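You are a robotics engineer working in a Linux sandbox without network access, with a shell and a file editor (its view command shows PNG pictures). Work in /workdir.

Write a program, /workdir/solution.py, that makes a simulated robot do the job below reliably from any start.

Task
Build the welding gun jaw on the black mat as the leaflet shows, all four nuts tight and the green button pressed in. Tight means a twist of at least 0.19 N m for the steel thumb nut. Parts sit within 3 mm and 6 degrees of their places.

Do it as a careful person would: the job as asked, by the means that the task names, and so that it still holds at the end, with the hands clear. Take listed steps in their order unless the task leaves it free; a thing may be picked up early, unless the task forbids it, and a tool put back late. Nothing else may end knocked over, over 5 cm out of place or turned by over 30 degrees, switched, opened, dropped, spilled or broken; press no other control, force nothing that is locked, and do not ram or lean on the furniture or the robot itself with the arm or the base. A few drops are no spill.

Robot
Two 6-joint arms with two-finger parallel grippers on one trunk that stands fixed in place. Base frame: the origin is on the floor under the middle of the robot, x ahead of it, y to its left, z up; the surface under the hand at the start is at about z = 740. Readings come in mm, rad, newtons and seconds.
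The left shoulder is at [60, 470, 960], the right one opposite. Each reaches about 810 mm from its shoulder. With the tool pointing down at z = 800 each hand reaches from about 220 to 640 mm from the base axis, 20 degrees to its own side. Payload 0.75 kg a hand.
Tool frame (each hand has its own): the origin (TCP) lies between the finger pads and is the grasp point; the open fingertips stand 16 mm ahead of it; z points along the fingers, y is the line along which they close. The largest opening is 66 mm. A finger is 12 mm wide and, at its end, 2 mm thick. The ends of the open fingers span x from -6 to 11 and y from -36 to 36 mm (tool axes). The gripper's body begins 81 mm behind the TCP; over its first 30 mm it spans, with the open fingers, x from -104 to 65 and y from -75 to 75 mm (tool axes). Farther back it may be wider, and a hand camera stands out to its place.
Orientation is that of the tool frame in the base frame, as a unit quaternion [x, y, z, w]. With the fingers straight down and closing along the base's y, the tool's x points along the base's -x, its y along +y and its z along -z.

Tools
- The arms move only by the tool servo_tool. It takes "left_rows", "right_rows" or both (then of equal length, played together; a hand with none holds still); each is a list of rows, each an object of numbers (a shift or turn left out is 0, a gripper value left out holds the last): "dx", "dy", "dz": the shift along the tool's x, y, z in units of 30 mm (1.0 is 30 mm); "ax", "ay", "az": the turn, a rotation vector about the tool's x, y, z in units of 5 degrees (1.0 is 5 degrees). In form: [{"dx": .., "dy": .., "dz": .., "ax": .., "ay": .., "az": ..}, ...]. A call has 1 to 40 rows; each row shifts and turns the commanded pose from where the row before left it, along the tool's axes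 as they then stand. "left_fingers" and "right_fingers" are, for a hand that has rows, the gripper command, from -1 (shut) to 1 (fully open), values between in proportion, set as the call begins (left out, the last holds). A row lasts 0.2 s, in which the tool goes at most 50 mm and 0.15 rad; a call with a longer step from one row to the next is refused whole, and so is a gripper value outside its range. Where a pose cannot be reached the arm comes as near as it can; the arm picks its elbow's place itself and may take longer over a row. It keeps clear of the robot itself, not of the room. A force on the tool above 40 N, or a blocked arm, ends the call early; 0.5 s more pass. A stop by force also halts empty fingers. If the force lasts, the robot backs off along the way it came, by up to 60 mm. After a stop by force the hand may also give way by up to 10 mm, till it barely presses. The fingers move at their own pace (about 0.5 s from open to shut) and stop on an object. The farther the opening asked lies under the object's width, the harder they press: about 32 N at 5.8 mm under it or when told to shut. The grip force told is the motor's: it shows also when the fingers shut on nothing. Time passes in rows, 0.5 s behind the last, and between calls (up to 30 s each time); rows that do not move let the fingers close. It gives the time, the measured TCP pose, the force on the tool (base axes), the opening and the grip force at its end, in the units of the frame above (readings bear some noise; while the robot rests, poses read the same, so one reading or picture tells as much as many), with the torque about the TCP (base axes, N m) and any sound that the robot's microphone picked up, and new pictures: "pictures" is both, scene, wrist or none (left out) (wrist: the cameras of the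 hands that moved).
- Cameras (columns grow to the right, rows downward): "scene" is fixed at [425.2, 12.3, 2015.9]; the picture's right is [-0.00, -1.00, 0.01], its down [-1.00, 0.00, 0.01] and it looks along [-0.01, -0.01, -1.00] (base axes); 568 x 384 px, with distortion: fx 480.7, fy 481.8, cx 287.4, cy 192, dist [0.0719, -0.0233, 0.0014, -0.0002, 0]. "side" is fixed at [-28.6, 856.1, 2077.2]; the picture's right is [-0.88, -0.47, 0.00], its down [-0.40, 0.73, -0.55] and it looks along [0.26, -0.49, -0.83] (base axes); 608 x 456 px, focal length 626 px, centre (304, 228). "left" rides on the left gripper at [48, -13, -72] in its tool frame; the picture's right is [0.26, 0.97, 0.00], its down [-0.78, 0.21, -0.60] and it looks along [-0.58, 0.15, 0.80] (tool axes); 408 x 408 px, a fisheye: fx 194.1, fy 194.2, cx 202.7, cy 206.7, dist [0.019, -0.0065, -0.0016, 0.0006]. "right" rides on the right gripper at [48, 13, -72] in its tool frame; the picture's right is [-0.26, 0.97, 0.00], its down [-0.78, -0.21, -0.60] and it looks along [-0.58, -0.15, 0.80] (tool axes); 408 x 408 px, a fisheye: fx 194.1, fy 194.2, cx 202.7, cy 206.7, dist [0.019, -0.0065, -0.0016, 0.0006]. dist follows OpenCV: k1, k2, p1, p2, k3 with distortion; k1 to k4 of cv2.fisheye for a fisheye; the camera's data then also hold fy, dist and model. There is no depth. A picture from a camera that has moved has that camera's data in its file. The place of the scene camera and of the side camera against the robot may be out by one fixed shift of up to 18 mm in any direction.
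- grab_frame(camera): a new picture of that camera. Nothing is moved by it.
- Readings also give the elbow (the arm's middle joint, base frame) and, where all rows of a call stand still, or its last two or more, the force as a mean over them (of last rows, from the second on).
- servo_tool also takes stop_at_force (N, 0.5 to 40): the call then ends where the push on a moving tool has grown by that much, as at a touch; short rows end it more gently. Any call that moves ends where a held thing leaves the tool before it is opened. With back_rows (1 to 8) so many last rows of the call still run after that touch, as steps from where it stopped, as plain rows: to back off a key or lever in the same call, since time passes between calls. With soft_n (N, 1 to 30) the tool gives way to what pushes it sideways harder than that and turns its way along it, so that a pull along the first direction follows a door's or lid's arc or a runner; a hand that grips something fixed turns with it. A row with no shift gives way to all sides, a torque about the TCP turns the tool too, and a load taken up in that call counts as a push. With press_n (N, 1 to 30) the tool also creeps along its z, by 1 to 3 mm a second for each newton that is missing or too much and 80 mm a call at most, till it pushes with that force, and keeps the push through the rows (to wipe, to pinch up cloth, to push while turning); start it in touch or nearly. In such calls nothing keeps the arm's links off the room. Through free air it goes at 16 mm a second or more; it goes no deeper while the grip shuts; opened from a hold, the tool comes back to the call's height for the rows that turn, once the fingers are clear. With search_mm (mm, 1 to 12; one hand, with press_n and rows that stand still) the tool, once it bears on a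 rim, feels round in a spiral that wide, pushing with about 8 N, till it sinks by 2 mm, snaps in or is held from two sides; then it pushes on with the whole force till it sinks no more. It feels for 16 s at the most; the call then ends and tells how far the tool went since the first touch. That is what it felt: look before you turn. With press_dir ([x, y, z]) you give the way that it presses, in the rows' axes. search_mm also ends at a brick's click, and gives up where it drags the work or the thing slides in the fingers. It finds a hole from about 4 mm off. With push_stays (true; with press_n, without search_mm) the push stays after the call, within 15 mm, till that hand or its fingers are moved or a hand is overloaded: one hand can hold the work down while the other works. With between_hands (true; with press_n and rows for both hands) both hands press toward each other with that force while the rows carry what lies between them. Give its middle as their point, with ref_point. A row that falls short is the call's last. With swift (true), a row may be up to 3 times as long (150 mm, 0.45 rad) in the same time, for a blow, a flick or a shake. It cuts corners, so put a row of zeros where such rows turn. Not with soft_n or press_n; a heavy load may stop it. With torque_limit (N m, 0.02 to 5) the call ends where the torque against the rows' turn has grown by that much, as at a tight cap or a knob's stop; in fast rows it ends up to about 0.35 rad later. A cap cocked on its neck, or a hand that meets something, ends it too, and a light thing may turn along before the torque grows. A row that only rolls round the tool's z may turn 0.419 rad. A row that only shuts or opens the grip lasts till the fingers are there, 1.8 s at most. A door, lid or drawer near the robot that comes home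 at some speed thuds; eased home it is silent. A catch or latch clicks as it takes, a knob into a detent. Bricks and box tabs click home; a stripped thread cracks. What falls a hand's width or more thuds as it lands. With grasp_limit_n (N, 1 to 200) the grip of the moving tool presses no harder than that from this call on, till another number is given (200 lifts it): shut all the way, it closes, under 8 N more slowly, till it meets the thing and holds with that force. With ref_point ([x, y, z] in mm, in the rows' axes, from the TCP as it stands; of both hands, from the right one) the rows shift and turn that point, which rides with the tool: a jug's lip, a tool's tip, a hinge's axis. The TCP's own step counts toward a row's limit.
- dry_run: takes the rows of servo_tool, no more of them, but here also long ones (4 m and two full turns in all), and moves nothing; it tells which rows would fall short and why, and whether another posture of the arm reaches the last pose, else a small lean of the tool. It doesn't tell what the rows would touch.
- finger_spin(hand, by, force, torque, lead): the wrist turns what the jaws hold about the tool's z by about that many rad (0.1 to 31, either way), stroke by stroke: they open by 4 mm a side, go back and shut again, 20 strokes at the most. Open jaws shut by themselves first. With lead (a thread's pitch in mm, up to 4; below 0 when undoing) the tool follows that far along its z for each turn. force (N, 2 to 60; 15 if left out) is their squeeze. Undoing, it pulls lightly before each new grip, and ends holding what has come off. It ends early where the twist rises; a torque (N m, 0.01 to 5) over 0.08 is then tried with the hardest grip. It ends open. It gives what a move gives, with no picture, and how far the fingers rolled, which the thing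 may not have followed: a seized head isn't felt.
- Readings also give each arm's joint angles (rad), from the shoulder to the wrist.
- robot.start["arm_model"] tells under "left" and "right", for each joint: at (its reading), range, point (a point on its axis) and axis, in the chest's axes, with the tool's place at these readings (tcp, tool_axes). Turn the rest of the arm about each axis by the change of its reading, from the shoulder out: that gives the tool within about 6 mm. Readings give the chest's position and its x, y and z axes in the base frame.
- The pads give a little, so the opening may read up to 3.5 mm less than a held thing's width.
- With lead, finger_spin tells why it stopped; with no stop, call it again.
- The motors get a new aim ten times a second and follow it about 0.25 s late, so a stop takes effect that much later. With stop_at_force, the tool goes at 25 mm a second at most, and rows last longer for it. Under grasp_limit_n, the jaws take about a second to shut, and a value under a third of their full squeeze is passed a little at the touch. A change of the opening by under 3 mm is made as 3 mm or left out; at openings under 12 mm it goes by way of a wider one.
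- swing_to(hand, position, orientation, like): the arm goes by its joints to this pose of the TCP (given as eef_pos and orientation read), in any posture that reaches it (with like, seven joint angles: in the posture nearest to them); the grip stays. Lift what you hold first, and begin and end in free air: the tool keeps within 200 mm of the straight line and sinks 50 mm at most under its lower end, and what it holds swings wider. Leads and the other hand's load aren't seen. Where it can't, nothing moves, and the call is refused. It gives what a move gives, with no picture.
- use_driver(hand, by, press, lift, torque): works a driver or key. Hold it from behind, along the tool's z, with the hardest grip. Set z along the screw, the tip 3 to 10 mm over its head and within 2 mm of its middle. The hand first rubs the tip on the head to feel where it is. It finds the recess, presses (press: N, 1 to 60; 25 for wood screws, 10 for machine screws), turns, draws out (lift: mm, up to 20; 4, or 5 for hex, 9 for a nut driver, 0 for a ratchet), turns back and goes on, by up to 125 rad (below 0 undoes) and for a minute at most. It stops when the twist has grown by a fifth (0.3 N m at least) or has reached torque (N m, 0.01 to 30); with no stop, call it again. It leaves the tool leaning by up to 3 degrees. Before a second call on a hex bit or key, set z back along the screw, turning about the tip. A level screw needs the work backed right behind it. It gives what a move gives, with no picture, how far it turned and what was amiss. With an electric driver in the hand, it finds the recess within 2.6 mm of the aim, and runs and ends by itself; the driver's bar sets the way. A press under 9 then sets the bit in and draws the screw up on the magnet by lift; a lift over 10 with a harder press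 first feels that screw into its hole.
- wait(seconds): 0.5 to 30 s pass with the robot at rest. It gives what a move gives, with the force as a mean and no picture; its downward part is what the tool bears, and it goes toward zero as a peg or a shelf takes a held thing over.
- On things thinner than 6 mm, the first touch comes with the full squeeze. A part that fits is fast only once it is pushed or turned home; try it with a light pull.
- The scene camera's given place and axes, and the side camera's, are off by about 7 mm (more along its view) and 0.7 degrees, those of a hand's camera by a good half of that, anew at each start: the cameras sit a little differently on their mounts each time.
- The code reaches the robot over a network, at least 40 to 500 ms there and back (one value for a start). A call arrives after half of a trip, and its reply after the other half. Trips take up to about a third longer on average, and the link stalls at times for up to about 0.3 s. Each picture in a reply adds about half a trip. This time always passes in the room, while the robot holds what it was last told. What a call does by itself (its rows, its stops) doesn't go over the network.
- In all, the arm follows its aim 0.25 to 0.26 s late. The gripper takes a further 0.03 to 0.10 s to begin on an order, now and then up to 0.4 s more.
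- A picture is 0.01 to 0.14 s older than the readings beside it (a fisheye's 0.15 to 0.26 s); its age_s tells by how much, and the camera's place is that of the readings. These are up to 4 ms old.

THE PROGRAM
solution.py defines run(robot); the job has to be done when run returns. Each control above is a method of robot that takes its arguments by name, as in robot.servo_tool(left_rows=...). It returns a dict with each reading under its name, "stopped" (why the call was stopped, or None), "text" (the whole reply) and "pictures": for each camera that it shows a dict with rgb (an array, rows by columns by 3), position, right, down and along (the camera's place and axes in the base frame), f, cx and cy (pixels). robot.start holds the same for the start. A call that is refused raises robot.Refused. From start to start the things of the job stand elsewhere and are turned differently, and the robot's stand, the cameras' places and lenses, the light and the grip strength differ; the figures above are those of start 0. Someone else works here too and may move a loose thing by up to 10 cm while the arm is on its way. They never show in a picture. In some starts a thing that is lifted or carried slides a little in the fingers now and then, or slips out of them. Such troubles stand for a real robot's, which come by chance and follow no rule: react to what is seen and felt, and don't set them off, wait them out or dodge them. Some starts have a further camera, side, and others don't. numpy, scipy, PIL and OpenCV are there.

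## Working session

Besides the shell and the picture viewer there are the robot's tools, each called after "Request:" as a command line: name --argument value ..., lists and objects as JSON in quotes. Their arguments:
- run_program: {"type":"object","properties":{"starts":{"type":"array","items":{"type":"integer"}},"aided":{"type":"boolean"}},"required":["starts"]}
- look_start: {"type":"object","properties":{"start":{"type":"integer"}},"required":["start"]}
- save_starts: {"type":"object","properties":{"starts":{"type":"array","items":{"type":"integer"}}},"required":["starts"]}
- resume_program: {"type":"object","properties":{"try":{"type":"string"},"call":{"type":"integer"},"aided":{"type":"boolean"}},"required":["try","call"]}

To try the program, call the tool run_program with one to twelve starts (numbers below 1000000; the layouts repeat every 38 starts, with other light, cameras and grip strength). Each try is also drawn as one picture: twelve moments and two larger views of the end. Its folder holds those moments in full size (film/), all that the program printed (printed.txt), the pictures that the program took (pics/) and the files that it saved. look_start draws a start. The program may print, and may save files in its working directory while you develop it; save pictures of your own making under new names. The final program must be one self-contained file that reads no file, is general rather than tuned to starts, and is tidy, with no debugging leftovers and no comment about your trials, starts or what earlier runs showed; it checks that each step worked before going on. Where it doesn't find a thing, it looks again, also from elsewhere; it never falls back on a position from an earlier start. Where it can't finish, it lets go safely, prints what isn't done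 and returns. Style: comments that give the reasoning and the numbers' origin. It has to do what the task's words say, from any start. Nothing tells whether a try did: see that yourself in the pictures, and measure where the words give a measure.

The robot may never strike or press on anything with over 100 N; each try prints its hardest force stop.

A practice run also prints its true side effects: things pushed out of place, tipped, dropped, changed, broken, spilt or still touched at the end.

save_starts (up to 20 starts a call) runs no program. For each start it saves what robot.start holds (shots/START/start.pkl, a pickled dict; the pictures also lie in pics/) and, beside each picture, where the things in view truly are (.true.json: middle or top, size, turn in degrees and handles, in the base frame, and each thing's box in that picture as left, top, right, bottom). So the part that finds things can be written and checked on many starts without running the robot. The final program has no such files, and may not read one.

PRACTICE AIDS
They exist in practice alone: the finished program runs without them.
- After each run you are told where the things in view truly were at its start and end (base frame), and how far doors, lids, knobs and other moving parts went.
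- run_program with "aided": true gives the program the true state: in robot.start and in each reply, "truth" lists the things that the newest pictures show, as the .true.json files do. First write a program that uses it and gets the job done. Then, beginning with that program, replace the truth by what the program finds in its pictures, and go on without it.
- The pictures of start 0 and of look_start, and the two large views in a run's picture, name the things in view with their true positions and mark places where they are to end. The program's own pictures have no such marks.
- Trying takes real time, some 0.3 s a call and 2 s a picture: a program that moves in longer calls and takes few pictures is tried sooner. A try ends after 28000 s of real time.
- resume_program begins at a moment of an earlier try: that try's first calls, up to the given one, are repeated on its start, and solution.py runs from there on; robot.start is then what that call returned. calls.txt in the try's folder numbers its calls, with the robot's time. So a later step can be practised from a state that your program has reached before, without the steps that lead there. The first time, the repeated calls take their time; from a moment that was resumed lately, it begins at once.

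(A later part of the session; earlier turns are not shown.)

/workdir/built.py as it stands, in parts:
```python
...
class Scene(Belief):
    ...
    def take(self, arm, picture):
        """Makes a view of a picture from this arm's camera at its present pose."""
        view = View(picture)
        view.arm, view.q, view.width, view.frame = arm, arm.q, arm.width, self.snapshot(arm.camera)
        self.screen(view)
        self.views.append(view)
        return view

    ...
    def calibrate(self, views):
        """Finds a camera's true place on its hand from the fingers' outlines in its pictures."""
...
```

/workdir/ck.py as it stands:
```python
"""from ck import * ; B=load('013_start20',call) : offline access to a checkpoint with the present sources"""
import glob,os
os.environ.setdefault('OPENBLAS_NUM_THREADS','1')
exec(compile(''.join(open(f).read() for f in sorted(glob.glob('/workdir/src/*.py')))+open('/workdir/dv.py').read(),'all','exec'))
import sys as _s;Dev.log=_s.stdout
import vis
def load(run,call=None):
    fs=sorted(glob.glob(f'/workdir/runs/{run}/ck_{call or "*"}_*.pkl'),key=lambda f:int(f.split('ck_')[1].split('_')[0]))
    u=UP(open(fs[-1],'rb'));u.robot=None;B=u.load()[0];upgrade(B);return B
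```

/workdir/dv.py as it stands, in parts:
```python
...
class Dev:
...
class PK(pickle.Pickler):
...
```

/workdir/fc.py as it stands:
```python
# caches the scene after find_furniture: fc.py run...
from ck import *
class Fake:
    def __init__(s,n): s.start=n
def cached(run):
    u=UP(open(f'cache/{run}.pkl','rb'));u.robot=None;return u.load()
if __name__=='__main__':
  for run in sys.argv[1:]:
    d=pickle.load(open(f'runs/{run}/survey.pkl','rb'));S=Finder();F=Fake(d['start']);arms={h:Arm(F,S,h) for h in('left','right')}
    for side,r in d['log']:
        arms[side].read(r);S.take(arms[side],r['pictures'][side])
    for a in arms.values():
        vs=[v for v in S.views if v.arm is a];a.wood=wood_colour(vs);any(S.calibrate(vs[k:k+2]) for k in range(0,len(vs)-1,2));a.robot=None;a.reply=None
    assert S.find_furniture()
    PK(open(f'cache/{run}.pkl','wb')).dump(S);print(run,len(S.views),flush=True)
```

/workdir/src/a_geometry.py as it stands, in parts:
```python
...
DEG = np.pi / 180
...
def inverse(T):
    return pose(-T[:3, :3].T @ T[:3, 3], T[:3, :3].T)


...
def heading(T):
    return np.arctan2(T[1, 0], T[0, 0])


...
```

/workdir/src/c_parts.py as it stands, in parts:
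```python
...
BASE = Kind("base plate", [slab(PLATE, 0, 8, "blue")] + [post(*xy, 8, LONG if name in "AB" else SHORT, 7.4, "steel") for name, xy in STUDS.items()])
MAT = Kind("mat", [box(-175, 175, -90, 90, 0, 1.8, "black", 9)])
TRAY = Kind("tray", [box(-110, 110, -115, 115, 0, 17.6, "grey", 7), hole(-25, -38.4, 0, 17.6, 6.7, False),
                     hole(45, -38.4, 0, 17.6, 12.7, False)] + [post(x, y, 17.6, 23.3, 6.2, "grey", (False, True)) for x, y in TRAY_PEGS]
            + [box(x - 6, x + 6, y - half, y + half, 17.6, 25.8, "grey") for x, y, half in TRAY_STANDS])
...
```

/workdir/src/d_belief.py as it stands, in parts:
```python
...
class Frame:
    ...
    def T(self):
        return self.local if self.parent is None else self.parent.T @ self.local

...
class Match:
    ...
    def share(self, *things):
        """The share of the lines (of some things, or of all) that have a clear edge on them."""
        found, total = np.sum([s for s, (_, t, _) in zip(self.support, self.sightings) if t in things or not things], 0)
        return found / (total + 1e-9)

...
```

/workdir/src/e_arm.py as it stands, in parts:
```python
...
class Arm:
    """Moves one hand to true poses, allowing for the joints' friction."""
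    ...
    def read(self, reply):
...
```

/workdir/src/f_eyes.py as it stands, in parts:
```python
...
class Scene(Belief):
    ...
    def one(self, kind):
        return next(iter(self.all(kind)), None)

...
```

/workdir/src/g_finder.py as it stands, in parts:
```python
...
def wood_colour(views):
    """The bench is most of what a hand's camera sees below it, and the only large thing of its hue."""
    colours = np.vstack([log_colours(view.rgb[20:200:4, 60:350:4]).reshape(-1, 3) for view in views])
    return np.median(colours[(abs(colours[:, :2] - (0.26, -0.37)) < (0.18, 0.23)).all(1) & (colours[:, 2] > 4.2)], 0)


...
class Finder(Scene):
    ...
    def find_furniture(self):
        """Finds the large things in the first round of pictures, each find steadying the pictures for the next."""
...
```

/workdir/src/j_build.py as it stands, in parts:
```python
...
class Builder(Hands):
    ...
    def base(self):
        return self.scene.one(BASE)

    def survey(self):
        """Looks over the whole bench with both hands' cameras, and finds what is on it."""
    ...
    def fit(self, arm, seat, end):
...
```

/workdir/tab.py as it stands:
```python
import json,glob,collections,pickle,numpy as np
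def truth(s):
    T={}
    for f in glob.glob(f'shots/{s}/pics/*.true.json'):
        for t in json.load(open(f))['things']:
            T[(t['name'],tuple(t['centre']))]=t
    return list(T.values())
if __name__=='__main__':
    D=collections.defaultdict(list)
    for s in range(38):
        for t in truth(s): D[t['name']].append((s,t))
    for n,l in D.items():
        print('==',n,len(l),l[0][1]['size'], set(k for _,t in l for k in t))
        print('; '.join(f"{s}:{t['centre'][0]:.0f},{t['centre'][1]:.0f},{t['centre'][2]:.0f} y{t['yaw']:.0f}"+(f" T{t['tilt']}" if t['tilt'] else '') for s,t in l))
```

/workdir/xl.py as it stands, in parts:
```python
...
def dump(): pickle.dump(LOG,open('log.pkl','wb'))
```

View /workdir/v/a.png

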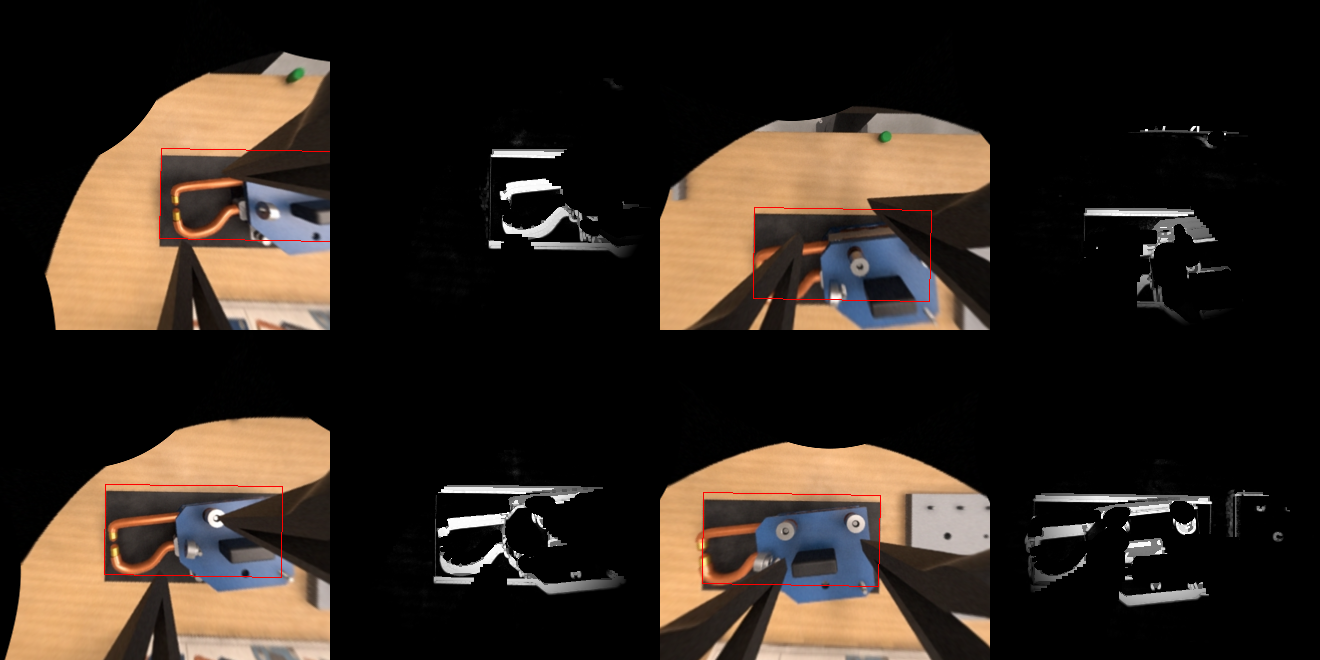

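```bash
cd /workdir && cat > t87.py <<'EOF'
from ck import *
import sys
for run in sys.argv[1:]:
    cs=sorted({int(f.split('ck_')[1].split('_')[0]) for f in glob.glob(f'runs/{run}/ck_*')})
    print(run)
    for c in (cs if len(sys.argv)==2 else [cs[0],cs[len(cs)//2],cs[-1]]):
        B=load(run,c);S=B.scene;m=S.one(MAT);t=S.one(TRAY)
        print(' ',c,'mat',m.T[:3,3].round(1),round(heading(m.T)/DEG,1),'sd',np.sqrt(np.diag(S.P[m.slot,m.slot]))[:2].round(1),'base',B.base.T[:2,3].round(1),round(heading(B.base.T)/DEG,1),'tray',t.T[:2,3].round(1))
EOF
python3 t87.py 057_start150; python3 t87.py $(ls runs | grep "^057_start" | grep -v 150); cat src/f_eyes.py; python3 - <<'EOF'
import json,glob
for f in glob.glob('/workdir/shots/36/**/*scene*.true.json',recursive=True)[:1]:
    d=json.load(open(f)); 
    for t in (d if isinstance(d,list) else d.get('things',d)): print(t['name'],t.get('centre'),t.get('yaw'))
EOF
```

```text
057_start150
  95 mat [ 443.6 -111.9  740.1] 88.9 sd [0.6 0.5] base [403.2  14. ] -91.2 tray [463.7 224.3]
  128 mat [ 443.4 -111.9  740. ] 89.0 sd [0.5 0.4] base [409.5  14.2] -91.0 tray [463.6 224.3]
  148 mat [ 443.4 -111.8  740. ] 89.0 sd [0.5 0.4] base [402.4  13.1] -91.0 tray [463.6 224.1]
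  165 mat [ 443.4 -111.9  740.1] 89.0 sd [0.5 0.4] base [402.3   9.2] -89.8 tray [463.6 224. ]
  193 mat [ 443.4 -111.9  740.1] 89.0 sd [0.4 0.3] base [409.6   9.7] -89.9 tray [463.5 224. ]
  209 mat [ 443.4 -111.9  740.1] 89.0 sd [0.4 0.3] base [410.1   9.8] -89.9 tray [463.6 224. ]
  225 mat [ 443.4 -111.8  740.1] 89.0 sd [0.4 0.3] base [412.8   9.9] -90.7 tray [463.6 224. ]
  255 mat [ 443.5 -111.8  740.2] 89.0 sd [0.4 0.3] base [411.6   9.3] -90.5 tray [463.6 224.1]
  282 mat [ 443.6 -111.8  740.2] 89.0 sd [0.4 0.3] base [411.9  10. ] -90.2 tray [463.6 224.1]
  297 mat [ 443.6 -111.8  740.2] 89.0 sd [0.4 0.3] base [413.3  10.8] -91.2 tray [463.6 224.1]
  336 mat [ 443.6 -111.7  740.3] 89.0 sd [0.4 0.3] base [404.8  10. ] -89.9 tray [463.6 224.1]
  351 mat [ 443.7 -111.7  740.2] 89.0 sd [0.4 0.3] base [404.1  10. ] -89.9 tray [463.5 224.1]
  391 mat [ 443.6 -111.7  740.2] 89.1 sd [0.4 0.3] base [406.9   9.6] -90.4 tray [463.5 224.1]
  392 mat [ 443.6 -111.7  740.2] 89.1 sd [0.4 0.3] base [406.9   9.8] -90.4 tray [463.5 224.1]
  414 mat [ 443.6 -111.7  740.2] 89.0 sd [0.4 0.3] base [408.1  10.3] -89.8 tray [463.6 224.1]
  415 mat [ 443.6 -111.7  740.2] 89.0 sd [0.4 0.3] base [408.4  10.3] -89.8 tray [463.5 224.1]
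  431 mat [ 443.6 -111.7  740.2] 89.1 sd [0.4 0.3] base [404.  10.] -89.6 tray [463.6 224.1]
  446 mat [ 443.6 -111.7  740.2] 89.1 sd [0.4 0.2] base [405.4   8.3] -90.0 tray [463.5 224.1]
  468 mat [ 443.6 -111.7  740.2] 89.1 sd [0.3 0.2] base [407.3   7.8] -89.7 tray [463.6 224.1]
  540 mat [ 443.6 -111.7  740.2] 89.1 sd [0.3 0.2] base [400.2   7.6] -88.6 tray [463.6 224.1]
  567 mat [ 443.5 -111.7  740.2] 89.1 sd [0.3 0.2] base [403.    7.3] -88.7 tray [463.6 224.1]
  637 mat [ 443.5 -111.7  740.2] 89.1 sd [0.3 0.2] base [393.5  -3.8] -83.7 tray [463.6 224.1]
  657 mat [ 443.6 -111.7  740.2] 89.1 sd [0.3 0.2] base [382.   -5.3] -84.1 tray [463.6 224.1]
  867 mat [ 443.5 -111.6  740.2] 89.1 sd [0.3 0.2] base [389.9  -5.4] -83.1 tray [463.6 224. ]
  918 mat [ 443.5 -111.6  740.2] 89.1 sd [0.3 0.2] base [390.6  -5.9] -84.0 tray [463.6 224. ]
  1028 mat [ 443.5 -111.6  740.1] 89.1 sd [0.2 0.2] base [387.1  -8.2] -82.4 tray [463.6 224.1]
  1043 mat [ 443.5 -111.6  740.1] 89.1 sd [0.2 0.2] base [387.8  -9.1] -83.7 tray [463.6 224.1]
057_start116
  30 mat [455.6 -56.3 740. ] -90.0 sd [0.8 0.7] base [405.7  69.3] -90.0 tray [455.8 261.5]
  298 mat [455.5 -56.3 740.3] -90.1 sd [0.5 0.3] base [368.1  88.5] -93.4 tray [456.1 261.3]
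  685 mat [455.4 -56.3 740.3] -90.1 sd [0.4 0.2] base [404.5  72.7] -90.7 tray [456.1 261.3]
057_start119
  195 mat [456.8  -3.2 739.9] -90.2 sd [0.7 0.6] base [407.1 122.1] -90.3 tray [484.3 323. ]
  237 mat [456.8  -3.3 739.9] -90.2 sd [0.6 0.4] base [406.6 122.9] -90.8 tray [484.4 323. ]
  361 mat [456.8  -3.3 739.9] -90.2 sd [0.6 0.4] base [406.8 123.1] -90.8 tray [484.4 323. ]
057_start121
  207 mat [556.5  45.8 739.9] -90.1 sd [0.7 0.6] base [506.4 171.3] -90.2 tray [557.  363.5]
  353 mat [556.6  45.8 740. ] -90.1 sd [0.5 0.3] base [468.9 210.4] -98.7 tray [557.1 363.5]
  690 mat [556.8  45.7 740. ] -90.1 sd [0.4 0.3] base [469.8 209.4] -99.0 tray [557.2 363.7]
057_start122
  35 mat [441.9  -4.5 739.7] 90.4 sd [0.7 0.5] base [403.5 120.1] -89.5 tray [451.7 313. ]
  282 mat [441.5  -4.5 740.1] 90.5 sd [0.5 0.3] base [375.9 128.3] -101.7 tray [451.9 313. ]
  656 mat [441.4  -4.6 740.1] 90.4 sd [0.4 0.2] base [379.8 126.3] -103.4 tray [451.9 313.1]
057_start123
  34 mat [561.7 -59.3 739.8] 89.1 sd [0.7 0.6] base [513.4  62.4] -88.9 tray [563.5 256.4]
  360 mat [561.1 -60.2 740. ] 89.4 sd [0.3 0.3] base [488.1 -66.4] -87.3 tray [563.8 256.9]
  910 mat [561.  -60.4 740. ] 89.4 sd [0.3 0.2] base [514.   59.8] -88.8 tray [563.7 256.9]
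057_start128
  46 mat [502.6  46.6 739.9] -89.7 sd [0.6 0.5] base [451.7 171.2] -89.7 tray [501.4 363.9]
  324 mat [502.5  46.7 740. ] -89.8 sd [0.4 0.3] base [405.9 211.7] -88.0 tray [501.5 364.1]
  722 mat [502.6  46.6 740. ] -89.8 sd [0.3 0.2] base [450.9 172.6] -89.5 tray [501.5 364.1]
057_start130
  34 mat [452.7  86.3 740.1] 89.3 sd [0.7 0.6] base [404.  211.8] -90.6 tray [456.5 403.6]
  322 mat [452.8  86.2 740.1] 89.3 sd [0.4 0.3] base [406.2 212. ] -91.5 tray [456.8 403.7]
  780 mat [452.8  86.1 740.1] 89.3 sd [0.3 0.2] base [403.8 216. ] -92.3 tray [456.9 403.7]
057_start134
  30 mat [408.6  -0.6 740. ] -90.1 sd [0.8 0.8] base [358.7 119.6] -90.1 tray [409.  312.1]
  301 mat [408.6  -1.8 740.2] -90.1 sd [0.5 0.3] base [360.2 119.9] -90.4 tray [409.3 312.1]
  964 mat [408.6  -2.1 740.2] -90.1 sd [0.4 0.3] base [359.6 118.1] -89.3 tray [409.3 312.2]
057_start140
  35 mat [454.7  44.4 739.9] -89.6 sd [0.6 0.5] base [403.9 168.9] -89.6 tray [452.6 361.5]
  312 mat [454.9  44.2 740.2] -89.6 sd [0.4 0.3] base [377.3 199.2] -90.4 tray [452.6 361.6]
  715 mat [455.1  44.2 740.1] -89.5 sd [0.3 0.2] base [371.7 205.1] -94.7 tray [452.5 361.6]
057_start143
  38 mat [ 556.3 -111.1  739.6] 89.6 sd [0.6 0.5] base [507.3  14.6] -90.6 tray [556.4 205.6]
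  286 mat [ 556.1 -111.4  739.9] 89.7 sd [0.3 0.3] base [ 448.5 -102.2] -77.5 tray [557.4 205.9]
  1055 mat [ 555.9 -111.5  739.9] 89.7 sd [0.3 0.2] base [ 439.3 -106.6] -74.1 tray [557.4 206. ]
057_start147
  46 mat [453.9 -54.9 739.9] 89.9 sd [0.8 0.6] base [411.2  70.4] -90.1 tray [489.8 258.7]
  297 mat [453.5 -55.1 740. ] 89.9 sd [0.5 0.3] base [395.6  51.6] -98.6 tray [489.8 258.3]
  746 mat [453.7 -55.2 739.9] 89.9 sd [0.4 0.2] base [394.1  49. ] -98.8 tray [489.8 258.3]


# ----------------------------------------------------------------------------------------------
# Following known things in the hand cameras' pictures
# ----------------------------------------------------------------------------------------------
RESTING = spread((0, 0, 0.3), (0.15, 0.15, 0))  # what is open about the height and lean of a thing on a level top
FINGER_KINDS = {side: Kind("finger", shape.pieces) for side, shape in FINGERS.items()}


class Scene(Belief):
    def __init__(self):
        super().__init__()
        self.things, self.views = [], []

    def put(self, kind, T, covariance, parent=None):
        self.things.append(Thing(self, kind, T, covariance, parent))
        return self.things[-1]

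    def forget(self, thing):
        self.things.remove(thing)
        self.remove(thing)

    def all(self, *kinds):
        return [thing for thing in self.things if thing.kind in kinds]

    def one(self, kind):
        return next(iter(self.all(kind)), None)

    def take(self, arm, picture):
        """Makes a view of a picture from this arm's camera at its present pose."""
        view = View(picture)
        view.arm, view.q, view.width, view.frame = arm, arm.q, arm.width, self.snapshot(arm.camera)
        self.screen(view)
        self.views.append(view)
        return view

    def screen(self, view):
        back = inverse(view.arm.camera.local)
        view.screens = [(shape, back @ T, 0.8) for shape, T in view.arm.pieces(view.width)[:3]]

    def drop_views(self):
        """Pictures hold only until something is moved."""
        while self.views:
            self.remove(self.views.pop().frame)

    def sightings(self, view, things, farthest=430, least=6):
        """(view, thing, lines) for those of things that show enough in a view."""
        things = [t for t in things if norm(t.middle - view.eye) < farthest + t.shape.radius]
        tables = [view.lines_of(t.shape, t.T) for t in things]
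        tables = [some(lines, norm(lines["points"] - view.eye) < farthest) for lines in tables]
        if not tables:
            return []
        others = [(t.shape, t.T) for t in self.things if t.kind is not MAT]
        seen = view.sees(np.vstack([lines["points"] for lines in tables]), others)
        parts = np.split(seen, np.cumsum([len(lines["points"]) for lines in tables])[:-1])
        return [(view, t, some(lines, ok)) for t, lines, ok in zip(things, tables, parts) if ok.sum() >= least]

    def fit(self, views, things, width=1.0, **limits):
        """The best match of things to views, or None if none of them shows."""
        sightings = [s for view in views for s in self.sightings(view, [t for t in things if t not in view.used], **limits)]
        if not sightings:
            return None
        match = Match(self, sightings)
        match.search(width)
        return match.refine()

    def calibrate(self, views):
        """Finds a camera's true place on its hand from the fingers' outlines in its pictures."""
        arm = views[0].arm
        for attempt in range(3):
            fingers, sightings = [], []
            for view in views:
                view.screens = []
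                pair = [Thing(self, FINGER_KINDS[s], inverse(arm.camera.local) @ pose((0, s * view.width / 2, 0)), np.zeros((6, 6)), view.frame)
                        for s in (1, -1)]
                for finger in pair:
                    # The finger is exactly known on the tool, so against the camera it has the mount's error.
                    against = arm.tool.slopes_against(arm.camera)
                    lever = arm.tool.T[:3, :3] @ (arm.camera.local @ finger.local)[:3, 3]
                    self.replace(finger, both(arm.camera.T[:3, :3].T) @ carry(lever) @ against)
                    lines = view.lines_of(finger.shape, finger.T)
                    axes = (view.T @ inverse(arm.camera.local))[:3, :3]
                    outward, height = lines["outward"] @ axes, apply(inverse(finger.T), lines["points"])[:, 2]
                    # Only the blade's and the knuckle's outlines stand against the bench.
                    clear = lines["outline"] & ((lines["piece"] == 0) & (height > -30) | (lines["piece"] == 1) & (outward[:, [0, 2]] > 0).all(1))
                    clear[clear] = view.sees(lines["points"][clear], [(f.shape, f.T) for f in pair])
                    sightings.append((view, finger, some(lines, clear)))
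                fingers += pair
            match = Match(self, sightings)
            match.search(1.0 + 0.2 * attempt)
            good = match.refine((2.5, 2, 1.5, 1, 0.8, 0.6)).share() > 0.62
            if good:
                match.keep()
                arm.camera.prior = self.P[arm.camera.slot, arm.camera.slot].copy()
            for finger in fingers:
                self.remove(finger)
            for view in views:
                self.screen(view)
                view.used -= set(fingers)
            if good:
                return match.share()
        return 0

    def steady(self, view, leave_out=()):
        """Corrects a view's pose (and with it the arm's) by the things that are known for sure."""
        things = [t for t in self.things if t.sure and t not in leave_out]
        for width in (1.0, 1.6):
            match = self.fit([view], things, width)
            if match is None:
                return False
            # A thing that has been moved, or is mostly hidden by something unknown, has to stay out of it.
            agreeing = [s for s in match.sightings if match.share(s[1]) > 0.35]
            if match.share() > 0.4 and agreeing:
                if len(agreeing) < len(match.sightings):
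                    steps = [step for step, s in zip(match.steps.reshape(-1, 6), match.sightings) if match.share(s[1]) > 0.35]
                    match = Match(self, agreeing)
                    match.steps = np.concatenate(steps)
                    match.lay()
                    match.refine((0.8, 0.6))
                match.keep()
                return match
        return False
brown insulating strip [265.0, -454.0, 755.0] -90.0
white insulating sleeve [379.0, 210.0, 773.0] -113.0
white thrust washer [536.0, 305.0, 769.0] -89.0
brown insulating washer [537.0, 155.0, 768.0] -89.0
brown insulating strip [323.0, -453.0, 755.0] -90.0
white insulating sleeve [233.0, 150.0, 746.0] 130.0
white thrust washer [537.0, 230.0, 769.0] -89.0
brown insulating washer [482.0, 155.0, 768.0] -89.0
straight copper arm [350.0, -161.0, 749.0] -90.0
brass pivot bush [217.0, 231.0, 755.0] -17.0
hooked copper arm [269.0, 178.0, 749.0] -90.0
small air cylinder [402.0, -454.0, 754.0] -78.0
steel link pin [573.0, 67.0, 751.0] 137.0
black spacer [423.0, 131.0, 767.0] 38.0
blue handle plate [541.0, -463.0, 760.0] -83.0
green trigger button [212.0, -29.0, 749.0] -121.0
```

```bash
cd /workdir && cat fe.py; sed -n '/^def start/,$p' dv.py | head -60; cat fe0.log fe1.log | cut -c1-200 | head -60
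```

```text
# evaluates find_small on cached surveys
from fc import *
import tab
NAME={WHITE_WASHER:'white thrust washer',BROWN_WASHER:'brown insulating washer',BUSH:'brass pivot bush',SLEEVE:'white insulating sleeve',SPACER:'black spacer',PIN:'steel link pin',BUTTON:'green trigger button'}
def ev(run):
    S=cached(run);T=tab.truth(int(run.split('start')[1])%38);t=time.process_time();S.find_small(Relief(S.views))
    nm=lambda k:k.name.split()[1]
    wrong=[nm(t.kind)+'?'*int(t.doubtful)+str(t.middle.round()) for t in S.all(*NAME) if all(norm(x['centre']-t.middle)>14 for x in T if x['name']==NAME[t.kind])]
    missed=[(nm(k),np.round(x['centre']).astype(int).tolist(),next((i for i,p in enumerate(S.unknown) if norm((p-x['centre'])[:2])<16),None)) for k in NAME for x in T if x['name']==NAME[k] and all(norm(x['centre']-t.middle)>14 for t in S.all(k))]
    print(f"{run} lack {[nm(k) for k in S.lacking([NUT])]} missed {missed} wrong {wrong} doubt {[nm(t.kind) for t in S.things if t.doubtful]} unk {len(S.unknown)} {time.process_time()-t:.0f}s",flush=True)
    return S
if __name__=='__main__':
    runs=sys.argv[2:] or sorted(os.path.basename(f)[:-4] for f in glob.glob('cache/*.pkl'))
    k,n=map(int,sys.argv[1].split('/'))
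    for run in runs[k::n]: ev(run)
def start(robot):
    robot=Counted(robot);Dev.B=B=restore(robot) or Builder(robot);return B
def run(robot):
    try: main(robot)
    except Exception: say(traceback.format_exc());print(traceback.format_exc()[-200:]);Dev.B and checkpoint(Dev.B,'fail')
    pickle.dump(Dev.moves,open('moves.pkl','wb'))
def truths(B,arm=None,names=None):
    out=[]
    for a in [B.busy or B.arms[0]]:
        for t in a.reply.get('truth') or []:
            if isinstance(t,dict) and norm((np.array(t['centre'])-B.base.middle)[:2])<170 and t not in out: out.append(t)
    for t in out:
        if names is None or names in t['name']: say('    TRUE',t['name'],apply(inverse(B.base.T),t['centre']).round(1),'yaw',t['yaw'],'tilt',t['tilt'],'foot/top',np.array(t['foot_top_z'])-742.3)

def upgrade(B):
    B.__dict__.setdefault('misses',{});B.__dict__.setdefault('swivels',0);[t.__dict__.setdefault('legs',0) for t in B.scene.things];[(a.__dict__.setdefault('tried',[]),a.__dict__.setdefault('source',None)) for a in B.arms]
    for a in B.arms: a.__dict__.setdefault('heavy',11.4);a.__dict__.setdefault('snapped',False)
    for a in B.arms: a.tool.__dict__.setdefault('payload',0.);a.__dict__.setdefault('held_width',a.width);a.__dict__.setdefault('calibrated',True)
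    B.scene.__dict__.setdefault('vacant',[]);B.scene.__dict__.setdefault('hunches',[]);[(t.__dict__.setdefault('faint',False),t.__dict__.setdefault('unseen',0)) for t in B.scene.things];B.scene.__dict__.setdefault('phantoms',[]);[t.__dict__.setdefault('missed',0) for t in B.scene.things];B.scene.__dict__.setdefault('ghosts',[]);[t.__dict__.setdefault('doubtful',False) for t in B.scene.things];B.__dict__.setdefault('lost',[]);B.__dict__.setdefault('found_at',flat_pose(125,50,2.6,np.pi));B.__dict__.setdefault('upset',False)
    for old,new in zip(B.seats,leaflet_steps()):
        keep=dict(thing=old.thing,done=getattr(old,'done',old.thing is not None),place=getattr(old,'place',old.T),twist=getattr(old,'twist',0),left_at=getattr(old,'left_at',old.T));old.__dict__.clear();old.__dict__.update(new.__dict__);old.__dict__.update(keep)
    B.seats[7].on=B.seats[6];B.seats[8].on=B.seats[5]
def _check(s,r,dt,seat,*a):
    t=seat.thing;say('  RESULT',apply(t.local,t.shape.middle)-apply(seat.place,t.shape.middle),'z',t.local[2,3].round(1),'tilt',(np.arccos(min(1,abs(t.local[2,2])))/DEG).round(1),'base',s.base.T[:2,3],round(heading(s.base.T)/DEG,1))
    truths(s,names=seat.kind.name.split()[-1] if seat.kind not in(STRAIGHT,HOOKED) else seat.kind.name.split()[0])
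spy(Builder,'check',_check)
def _tr(self,*a): say('  TROUBLE',*a);Exception.__init__(self,*a)
Trouble.__init__=_tr
def _work(s,seat):
    if Dev.seat is not seat or seat.thing and seat.home: checkpoint(s);say('SEAT',s.seats.index(seat),seat.kind.name,f'wall {time.time()-Dev.t0:.0f} cpu {time.process_time():.0f}')
    Dev.seat=seat
Dev.seat=None
spy(Builder,'work_at',None,_work)
spy(Builder,'slide',lambda s,r,dt,h,g,w:say('  slide',r,d6(gap(s.base.T,s.scene.one(MAT).T@g))),lambda s,h,g,w:(checkpoint(s),say('SLIDE',d6(gap(s.base.T,s.scene.one(MAT).T@g)))))
spy(Builder,'workplace',lambda s,r,dt,h:say('  workplace',d6(gap(s.base.T,r)),f'cpu{dt:.1f}'))
spy(Builder,'make_room',lambda s,r,dt:say('  make_room',r,f'cpu{dt:.1f}'))
spy(Builder,'survey',lambda B,r,dt:say([(t.kind.name.split()[-1],t.middle.round().astype(int).tolist()) for t in B.scene.things],'LACK',[k.name for k in B.scene.lacking(MOVABLE)]))
spy(Fitting,'look',lambda s,r,dt,*a:say(f'     gate {s.gate} h {s.height:.1f} miss',d6(s.miss)[[0,1,3,4,5]]))
spy(Fitting,'wobble',None,lambda s,h:say('     wobble'))
def allnuts(B,arm):
    out={}
    for t in arm.reply.get('truth') or []:
        if 'nut' in t['name'] and t['centre'][2]>780:
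            p=apply(inverse(B.base.T),t['centre']);out[min(STUDS,key=lambda k:norm(p[:2]-STUDS[k]))]=(int(t['yaw']),int(t['foot_top_z'][0]))
        if 'handle' in t['name']: out['top']=(int(t['yaw']),t['tilt'],t['foot_top_z'])
    return dict(sorted(out.items())) or ''
spy(Hands,'lift',None,lambda s,a,h:a.held and a.tool.payload and say(f'  lift strain {a.tool.strain(a.T,a.tool.payload):.1f} loads {a.tool.loads(a.q)[1]:.1f} at',a.T[:3,3].round()))
spy(Screwing,'longest_stroke',lambda s,r,dt,g:r and say('  stroke',r[0].side,'lean',round(np.arcsin(r[1][0,2])/DEG),'arc',round((r[2][0]-r[2][-1])/DEG),f'cpu{dt:.1f}'))
spy(Screwing,'take_up',lambda s,r,dt,t,w:say(f'   foot {s.foot-s.seat.home:.1f} miss',gap(s.tool(t,s.foot),s.arm.T)[:3].round(1),'base',s.base.T[:2,3].round(1),round(heading(s.base.T)/DEG,1)))
_tw=Screwing.twists
def _twists(s,turns,steps):
    out=[]
    try:
        for t in _tw(s,turns,steps): out.append(round(float(t),2));yield t
    finally: say(f'   made {(turns[0]-s.turn)/DEG:.0f} M{out} F{s.arm.force} w{s.arm.width}')
Screwing.twists=_twists
spy(Builder,'find_work',lambda s,r,dt:say('  WORK at',s.base.T[:2,3].round(1),round(heading(s.base.T)/DEG,1),f'cpu{dt:.1f}'))
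spy(Hands,'bring',lambda s,r,dt,a,st:r or say('  BRING failed'))
spy(Screwing,'tighten',lambda s,r,dt:say(f'  TIGHT {r:.2f} foot {s.foot-s.seat.home:.1f}'))
spy(Screwing,'look',lambda s,r,dt:allnuts(s.builder,s.arm) and say('    TRUE',allnuts(s.builder,s.arm)))
039_start24 lack [] missed [('sleeve', [484, 271, 773], 3)] wrong ['sleeve?[306.  40. 758.]'] doubt ['sleeve', 'button'] unk 24 23s
042_start0 lack [] missed [('sleeve', [719, 367, 755], 0), ('pin', [660, 388, 751], 1)] wrong ['sleeve?[412.  90. 758.]', 'pin?[384. -12. 747.]'] doubt ['sleeve', 'sleeve', 'button', 'pin', 'nut'] unk
042_start20 lack [] missed [] wrong [] doubt ['pin'] unk 23 27s
042_start31 lack [] missed [] wrong [] doubt ['nut', 'sleeve', 'nut'] unk 28 24s
043_start33 lack [] missed [('pin', [625, 72, 751], 0)] wrong ['pin?[305. 285. 749.]'] doubt ['nut', 'sleeve', 'pin'] unk 28 28s
047_start10 lack [] missed [] wrong [] doubt ['sleeve'] unk 25 29s
056_start102 lack [] missed [] wrong [] doubt ['pin', 'washer', 'sleeve'] unk 26 29s
056_start110 lack [] missed [('sleeve', [718, 320, 755], 0)] wrong ['sleeve?[388. 300. 744.]'] doubt ['sleeve', 'button'] unk 27 25s
056_start84 lack [] missed [('sleeve', [225, 384, 773], 0)] wrong ['sleeve?[543. 189. 762.]'] doubt ['pin', 'sleeve'] unk 27 28s
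056_start91 lack [] missed [] wrong [] doubt ['sleeve', 'pin', 'sleeve', 'nut', 'bush'] unk 30 26s
056_start94 lack [] missed [] wrong [] doubt ['sleeve'] unk 25 24s
040_start8 lack [] missed [('sleeve', [225, 384, 773], 1)] wrong ['sleeve?[544. 190. 763.]'] doubt ['nut', 'pin', 'sleeve'] unk 24 25s
042_start16 lack [] missed [] wrong [] doubt ['pin', 'nut'] unk 24 23s
042_start30 lack [] missed [] wrong [] doubt ['nut'] unk 24 22s
042_start7 lack [] missed [('pin', [489, 229, 747], 5)] wrong ['pin?[419. 369. 745.]'] doubt ['button', 'sleeve', 'pin'] unk 26 26s
047_start1 lack [] missed [] wrong [] doubt ['spacer'] unk 21 27s
056_start100 lack [] missed [('sleeve', [484, 271, 773], 24)] wrong ['sleeve?[362. 299. 744.]'] doubt ['washer', 'nut', 'button', 'sleeve'] unk 27 27s
056_start103 lack [] missed [] wrong [] doubt ['sleeve'] unk 25 27s
056_start111 lack [] missed [('washer', [475, 287, 768], 0)] wrong [] doubt [] unk 21 26s
056_start87 lack [] missed [] wrong [] doubt ['sleeve'] unk 27 26s
056_start93 lack [] missed [] wrong [] doubt ['nut'] unk 20 25s
056_start98 lack [] missed [] wrong [] doubt ['sleeve', 'washer'] unk 27 26s
```

```bash
cd /workdir && cat fc.py; cat > t88.py <<'EOF'
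from fc import *
EOF
grep -n "survey.pkl" -B3 -A12 dv.py | head -60; sed -n '/^class Match/,$p' src/d_belief.py
```

```text
# caches the scene after find_furniture: fc.py run...
from ck import *
class Fake:
    def __init__(s,n): s.start=n
def cached(run):
    u=UP(open(f'cache/{run}.pkl','rb'));u.robot=None;return u.load()
if __name__=='__main__':
  for run in sys.argv[1:]:
    d=pickle.load(open(f'runs/{run}/survey.pkl','rb'));S=Finder();F=Fake(d['start']);arms={h:Arm(F,S,h) for h in('left','right')}
    for side,r in d['log']:
        arms[side].read(r);S.take(arms[side],r['pictures'][side])
    for a in arms.values():
        vs=[v for v in S.views if v.arm is a];a.wood=wood_colour(vs);any(S.calibrate(vs[k:k+2]) for k in range(0,len(vs)-1,2));a.robot=None;a.reply=None
    assert S.find_furniture()
    PK(open(f'cache/{run}.pkl','wb')).dump(S);print(run,len(S.views),flush=True)
85-Dev.survey=None
86-spy(Scene,'take',_take)
87-def _surveyed(B,r,dt):
88:    pickle.dump(dict(start={k:v for k,v in B.arms[0].robot.start.items()},log=Dev.survey),open('survey.pkl','wb'));Dev.survey=None
89-spy(Builder,'survey',_surveyed,lambda B:setattr(Dev,'survey',[]))
90-def _cf(s,t):
91-    Dev.cf+=1
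92-    if Dev.cf<12: s.answers=None;PK(open(f'cf_{Dev.calls}.pkl','wb')).dump((s,t))
93-Dev.cf=0
94-spy(Finder,'confirm',None,_cf)
95-def start(robot):
96-    robot=Counted(robot);Dev.B=B=restore(robot) or Builder(robot);return B
97-def run(robot):
98-    try: main(robot)
99-    except Exception: say(traceback.format_exc());print(traceback.format_exc()[-200:]);Dev.B and checkpoint(Dev.B,'fail')
100-    pickle.dump(Dev.moves,open('moves.pkl','wb'))
class Match:
    """Fits the lines of some things to the edges in some pictures; keep() then teaches the filter.

    sightings: (view, thing, lines) triples. The unknowns are the shift and turn of each thing
    against each view, with the covariance that the filter gives them.
    """
    FLOOR = spread(0.12, 0.12)  # what lens and model errors leave open, however many edges agree

    def __init__(self, belief, sightings):
        self.belief, self.sightings = belief, sightings
        self.A = np.vstack([thing.slopes_against(view.frame) for view, thing, _ in sightings])
        self.C = self.A @ belief.P @ self.A.T
        self.steps = np.zeros(len(self.A))
        self.lay()

    def lay(self):
        """Projects the lines as the present steps have them."""
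        self.laid = []
        for (view, thing, lines), step in zip(self.sightings, self.steps.reshape(-1, 6)):
            R, origin = rot(step[3:]), thing.T[:3, 3]
            arms = (lines["points"] - origin) @ R.T
            at, normals, g = view.across(origin + step[:3] + arms, lines["tangents"] @ R.T)
            # Points closer than 3 px see the same pixels; inner edges are fainter than outlines.
            weights = np.minimum(1, norm(g)) * np.where(lines["outline"], 1, 0.7)
            self.laid.append((view, at, normals, np.c_[g, np.cross(arms, g)], weights))

    def search(self, width=1.0):
        """Random search through all that the covariance allows, narrowing round the best draws."""
        values, vectors = np.linalg.eigh(self.C * width ** 2)
        L = vectors * np.sqrt(np.maximum(values, 0))
        G = np.vstack([J @ L[6 * k:6 * k + 6] for k, (*_, J, _) in enumerate(self.laid)])
        _, sizes, basis = np.linalg.svd(G / np.sqrt(len(G)), full_matrices=False)
        basis = basis[sizes > 0.25][:12]
        if not len(basis) or norm(sizes) < 0.7:
            return
        G, reach = G @ basis.T, int(np.clip(3 * norm(sizes) + 3, 6, 36))
        pick = self.belief.random.permutation(len(G))[:500]
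        offsets, clarity, weights = (np.concatenate(c)[pick] for c in zip(*(
            (*view.edges_near(at, normals, reach, 7), w) for view, at, normals, _, w in self.laid)))
        G, grid = G[pick].astype(np.float32), np.arange(-2 * reach, 2 * reach + 1, dtype=np.float32) / 2
        elite = np.zeros((1, len(basis)))
        blurs = np.geomspace(np.clip(norm(sizes) / 3, 1, 3), 0.8, 5)
        for blur, count, jitter in zip(blurs, (2500, 900, 700, 500, 400), (1, 0.3, 0.15, 0.08, 0.04)):
            merit = (clarity[..., None] * np.exp(-0.5 * ((offsets[..., None] - grid) / blur) ** 2)).max(1)
            merit = (merit - merit.mean(1, keepdims=True)) * weights[:, None]
            draws = elite[np.arange(count) % len(elite)] + self.belief.random.normal(size=(count, len(basis))) * np.minimum(
                1, jitter * sizes[0] / sizes[:len(basis)]) ** 0.5 * jitter ** 0.5
            draws[:len(elite)] = elite
            cells = np.clip(np.rint(2 * draws.astype(np.float32) @ G.T).astype(np.int32) + 2 * reach, 0, 4 * reach)
            scores = merit[np.arange(len(G)), cells].sum(1) - 0.6 * (draws ** 2).sum(1)
            elite = draws[np.argsort(-scores)[:int(4 + 16 * jitter)]]
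        self.steps = L @ basis.T @ elite[0]
        self.lay()

    def refine(self, blurs=(1.6, 1.2, 0.8, 0.6)):
        """Gauss-Newton steps on the nearest clear edges, those far off counting less and less."""
        size = len(self.C)
        for blur in blurs:
            self.H, self.b, self.support = np.zeros((size, size)), np.zeros(size), []
            for k, (view, at, normals, J, weights) in enumerate(self.laid):
                offsets, clarity = view.edges_near(at, normals, 4, 3)
                best = (clarity * np.exp(-0.125 * (offsets / blur) ** 2)).argmax(1)[:, None]
                miss, clarity = (np.take_along_axis(a, best, 1)[:, 0] for a in (offsets, clarity))
                w = weights * clarity / (1 + (miss / blur) ** 2) ** 2 / 0.6 ** 2
                cell = slice(6 * k, 6 * k + 6)
                H, b = J.T @ (J * w[:, None]), J.T @ (w * (miss + J @ self.steps[cell]))
                soften = np.linalg.inv(np.eye(6) + H @ self.FLOOR)
                self.H[cell, cell], self.b[cell] = soften @ H, soften @ b
                self.support.append((weights @ (clarity * (abs(miss) < 1.2)), weights.sum()))
            self.pull = np.linalg.solve(np.eye(size) + self.H @ self.C, self.b)
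            self.steps = self.C @ self.pull
            self.lay()
        return self

    def share(self, *things):
        """The share of the lines (of some things, or of all) that have a clear edge on them."""
        found, total = np.sum([s for s, (_, t, _) in zip(self.support, self.sightings) if t in things or not things], 0)
        return found / (total + 1e-9)

    def keep(self):
        PA = self.belief.P @ self.A.T
        P = self.belief.P - PA @ np.linalg.solve(np.eye(len(self.C)) + self.H @ self.C, self.H) @ PA.T
        self.belief.P = (P + P.T) / 2
        self.belief.absorb(PA @ self.pull)
        for view, thing, _ in self.sightings:
            view.used.add(thing)
```

```bash
cd /workdir && cat > t88.py <<'EOF'
from ck import *
class Fake:
    def __init__(s,n): s.start=n
def rel(S):
    m,b=S.one(MAT),S.one(BASE);U=inverse(b.T)@m.T;return U[:3,3].round(1),round((heading(U)/DEG+90)%180-90,1),m.sure
def prep(run):
    d=pickle.load(open(f'runs/{run}/survey.pkl','rb'));S=Finder();F=Fake(d['start']);arms={h:Arm(F,S,h) for h in('left','right')}
    for side,r in d['log']:
        arms[side].read(r);S.take(arms[side],r['pictures'][side])
    for a in arms.values():
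        vs=[v for v in S.views if v.arm is a];a.wood=wood_colour(vs);any(S.calibrate(vs[k:k+2]) for k in range(0,len(vs)-1,2));a.robot=None;a.reply=None
    return S
def shares(S,m):
    out=[]
    for v in S.views:
        v.used-={m};x=S.fit([v],[m],width=0.01)
        if x: out.append(round(float(x.share()),2))
    return out
if __name__=='__main__':
  Dev.log=open('/dev/null','w')
  fl=Finder.find_large
  def f(s,kind,relief,views):
      r=fl(s,kind,relief,views)
      if kind is MAT: print('  found',r and rel(s))
      return r
  Finder.find_large=f
  for run in sys.argv[1:]:
    S=prep(run);t=time.process_time();assert S.find_furniture();print(run,rel(S),shares(S,S.one(MAT)),f'{time.process_time()-t:.0f}s',flush=True)
    PK(open(f'cache/{run}.pkl','wb')).dump(S)
EOF
(python3 t88.py 057_start150 057_start147 057_start116 > l0.log 2>&1 &  python3 t88.py 057_start122 057_start134 057_start123 > l1.log 2>&1; wait); cat l0.log l1.log; python3 - <<'EOF'
from fc import *
for f in sorted(glob.glob('cache/0[45][0-6]*.pkl')):
    S=cached(os.path.basename(f)[:-4]);m,b=S.one(MAT),S.one(BASE);U=inverse(b.T)@m.T;print(f,U[:3,3].round(1),round((heading(U)/DEG+90)%180-90,1),m.sure)
EOF
```

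```text
  found (array([125.7,  49.9,  -2.6]), np.float64(-0.0), True)
057_start150 (array([125. ,  50.2,  -2.9]), np.float64(0.0), True) [0.94, 0.81, 1.0, 1.0, 1.0, 0.97, 1.0, 1.0, 1.0, 1.0, 1.0, 1.0, 1.0, 1.0, 1.0, 1.0] 14s
  found (array([125.3,  50.1,  -3.3]), np.float64(0.0), True)
057_start147 (array([125. ,  50.4,  -3.7]), np.float64(0.0), True) [0.88, 0.94, 0.99, 1.0, 0.97, 0.87, 0.94, 1.0, 1.0, 1.0, 0.96, 1.0, 1.0, 1.0, 1.0, 0.96, 1.0] 15s
  found (array([125.3,  49.9,  -2.7]), np.float64(0.0), True)
057_start116 (array([125.1,  50.2,  -3.1]), np.float64(0.0), True) [0.87, 0.92, 1.0, 1.0, 0.95, 0.91, 0.95, 1.0, 1.0, 1.0, 0.99, 1.0, 1.0, 0.98, 1.0, 0.98, 1.0] 14s
  found (array([124.9,  50. ,  -2.7]), np.float64(-0.1), True)
057_start122 (array([124.9,  50. ,  -3. ]), np.float64(-0.0), True) [1.0, 1.0, 0.99, 0.99, 1.0, 1.0, 1.0, 1.0, 1.0, 1.0, 1.0, 1.0, 1.0, 1.0, 1.0, 1.0, 1.0, 1.0, 1.0, 1.0] 14s
  found (array([124.9,  50.1,  -2.8]), np.float64(0.0), True)
057_start134 (array([125. ,  50.1,  -3. ]), np.float64(-0.0), True) [1.0, 0.99, 0.99, 1.0, 1.0, 0.95, 0.99, 1.0, 1.0, 1.0, 0.98, 1.0, 1.0, 1.0, 0.76, 1.0, 1.0] 15s
  found (array([125.1,  49.9,  -2.5]), np.float64(-0.0), True)
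057_start123 (array([120.4,  45.9,  -4.2]), np.float64(-0.3), True) [1.0, 0.96, 0.99, 0.04, 0.66, 1.0, 1.0, 1.0, 1.0, 1.0, 1.0, 0.68, 1.0, 1.0, 1.0, 1.0, 1.0] 14s
cache/040_start8.pkl [125.1  50.2  -3.5] 0.0 True
cache/042_start0.pkl [125.2  50.1  -2.9] 0.0 True
cache/042_start16.pkl [125.   50.2  -3.2] 0.0 True
cache/042_start20.pkl [125.1  50.1  -2.9] 0.0 True
cache/042_start30.pkl [125.1  50.2  -3.2] 0.0 True
cache/042_start31.pkl [125.4  50.1  -3. ] -0.1 True
cache/042_start7.pkl [124.9  50.1  -2.9] 0.0 True
cache/043_start33.pkl [125.2  50.1  -3. ] 0.0 True
cache/056_start100.pkl [125.   50.2  -3.1] 0.1 True
cache/056_start102.pkl [125.   50.1  -2.6] 0.0 True
cache/056_start103.pkl [125.   50.   -3.5] -0.0 True
cache/056_start110.pkl [125.3  50.1  -3.2] -0.1 True
cache/056_start111.pkl [125.1  50.2  -3.2] -0.0 True
cache/056_start84.pkl [124.8  50.1  -2.8] 0.0 True
cache/056_start87.pkl [125.1  50.1  -3.1] -0.0 True
cache/056_start91.pkl [125.2  42.8  -4.1] 0.1 True
cache/056_start93.pkl [125.   50.3  -3.5] -0.0 True
cache/056_start94.pkl [93.4 50.  -2.5] 0.0 True
cache/056_start98.pkl [124.7  50.   -3.4] -0.1 True
```

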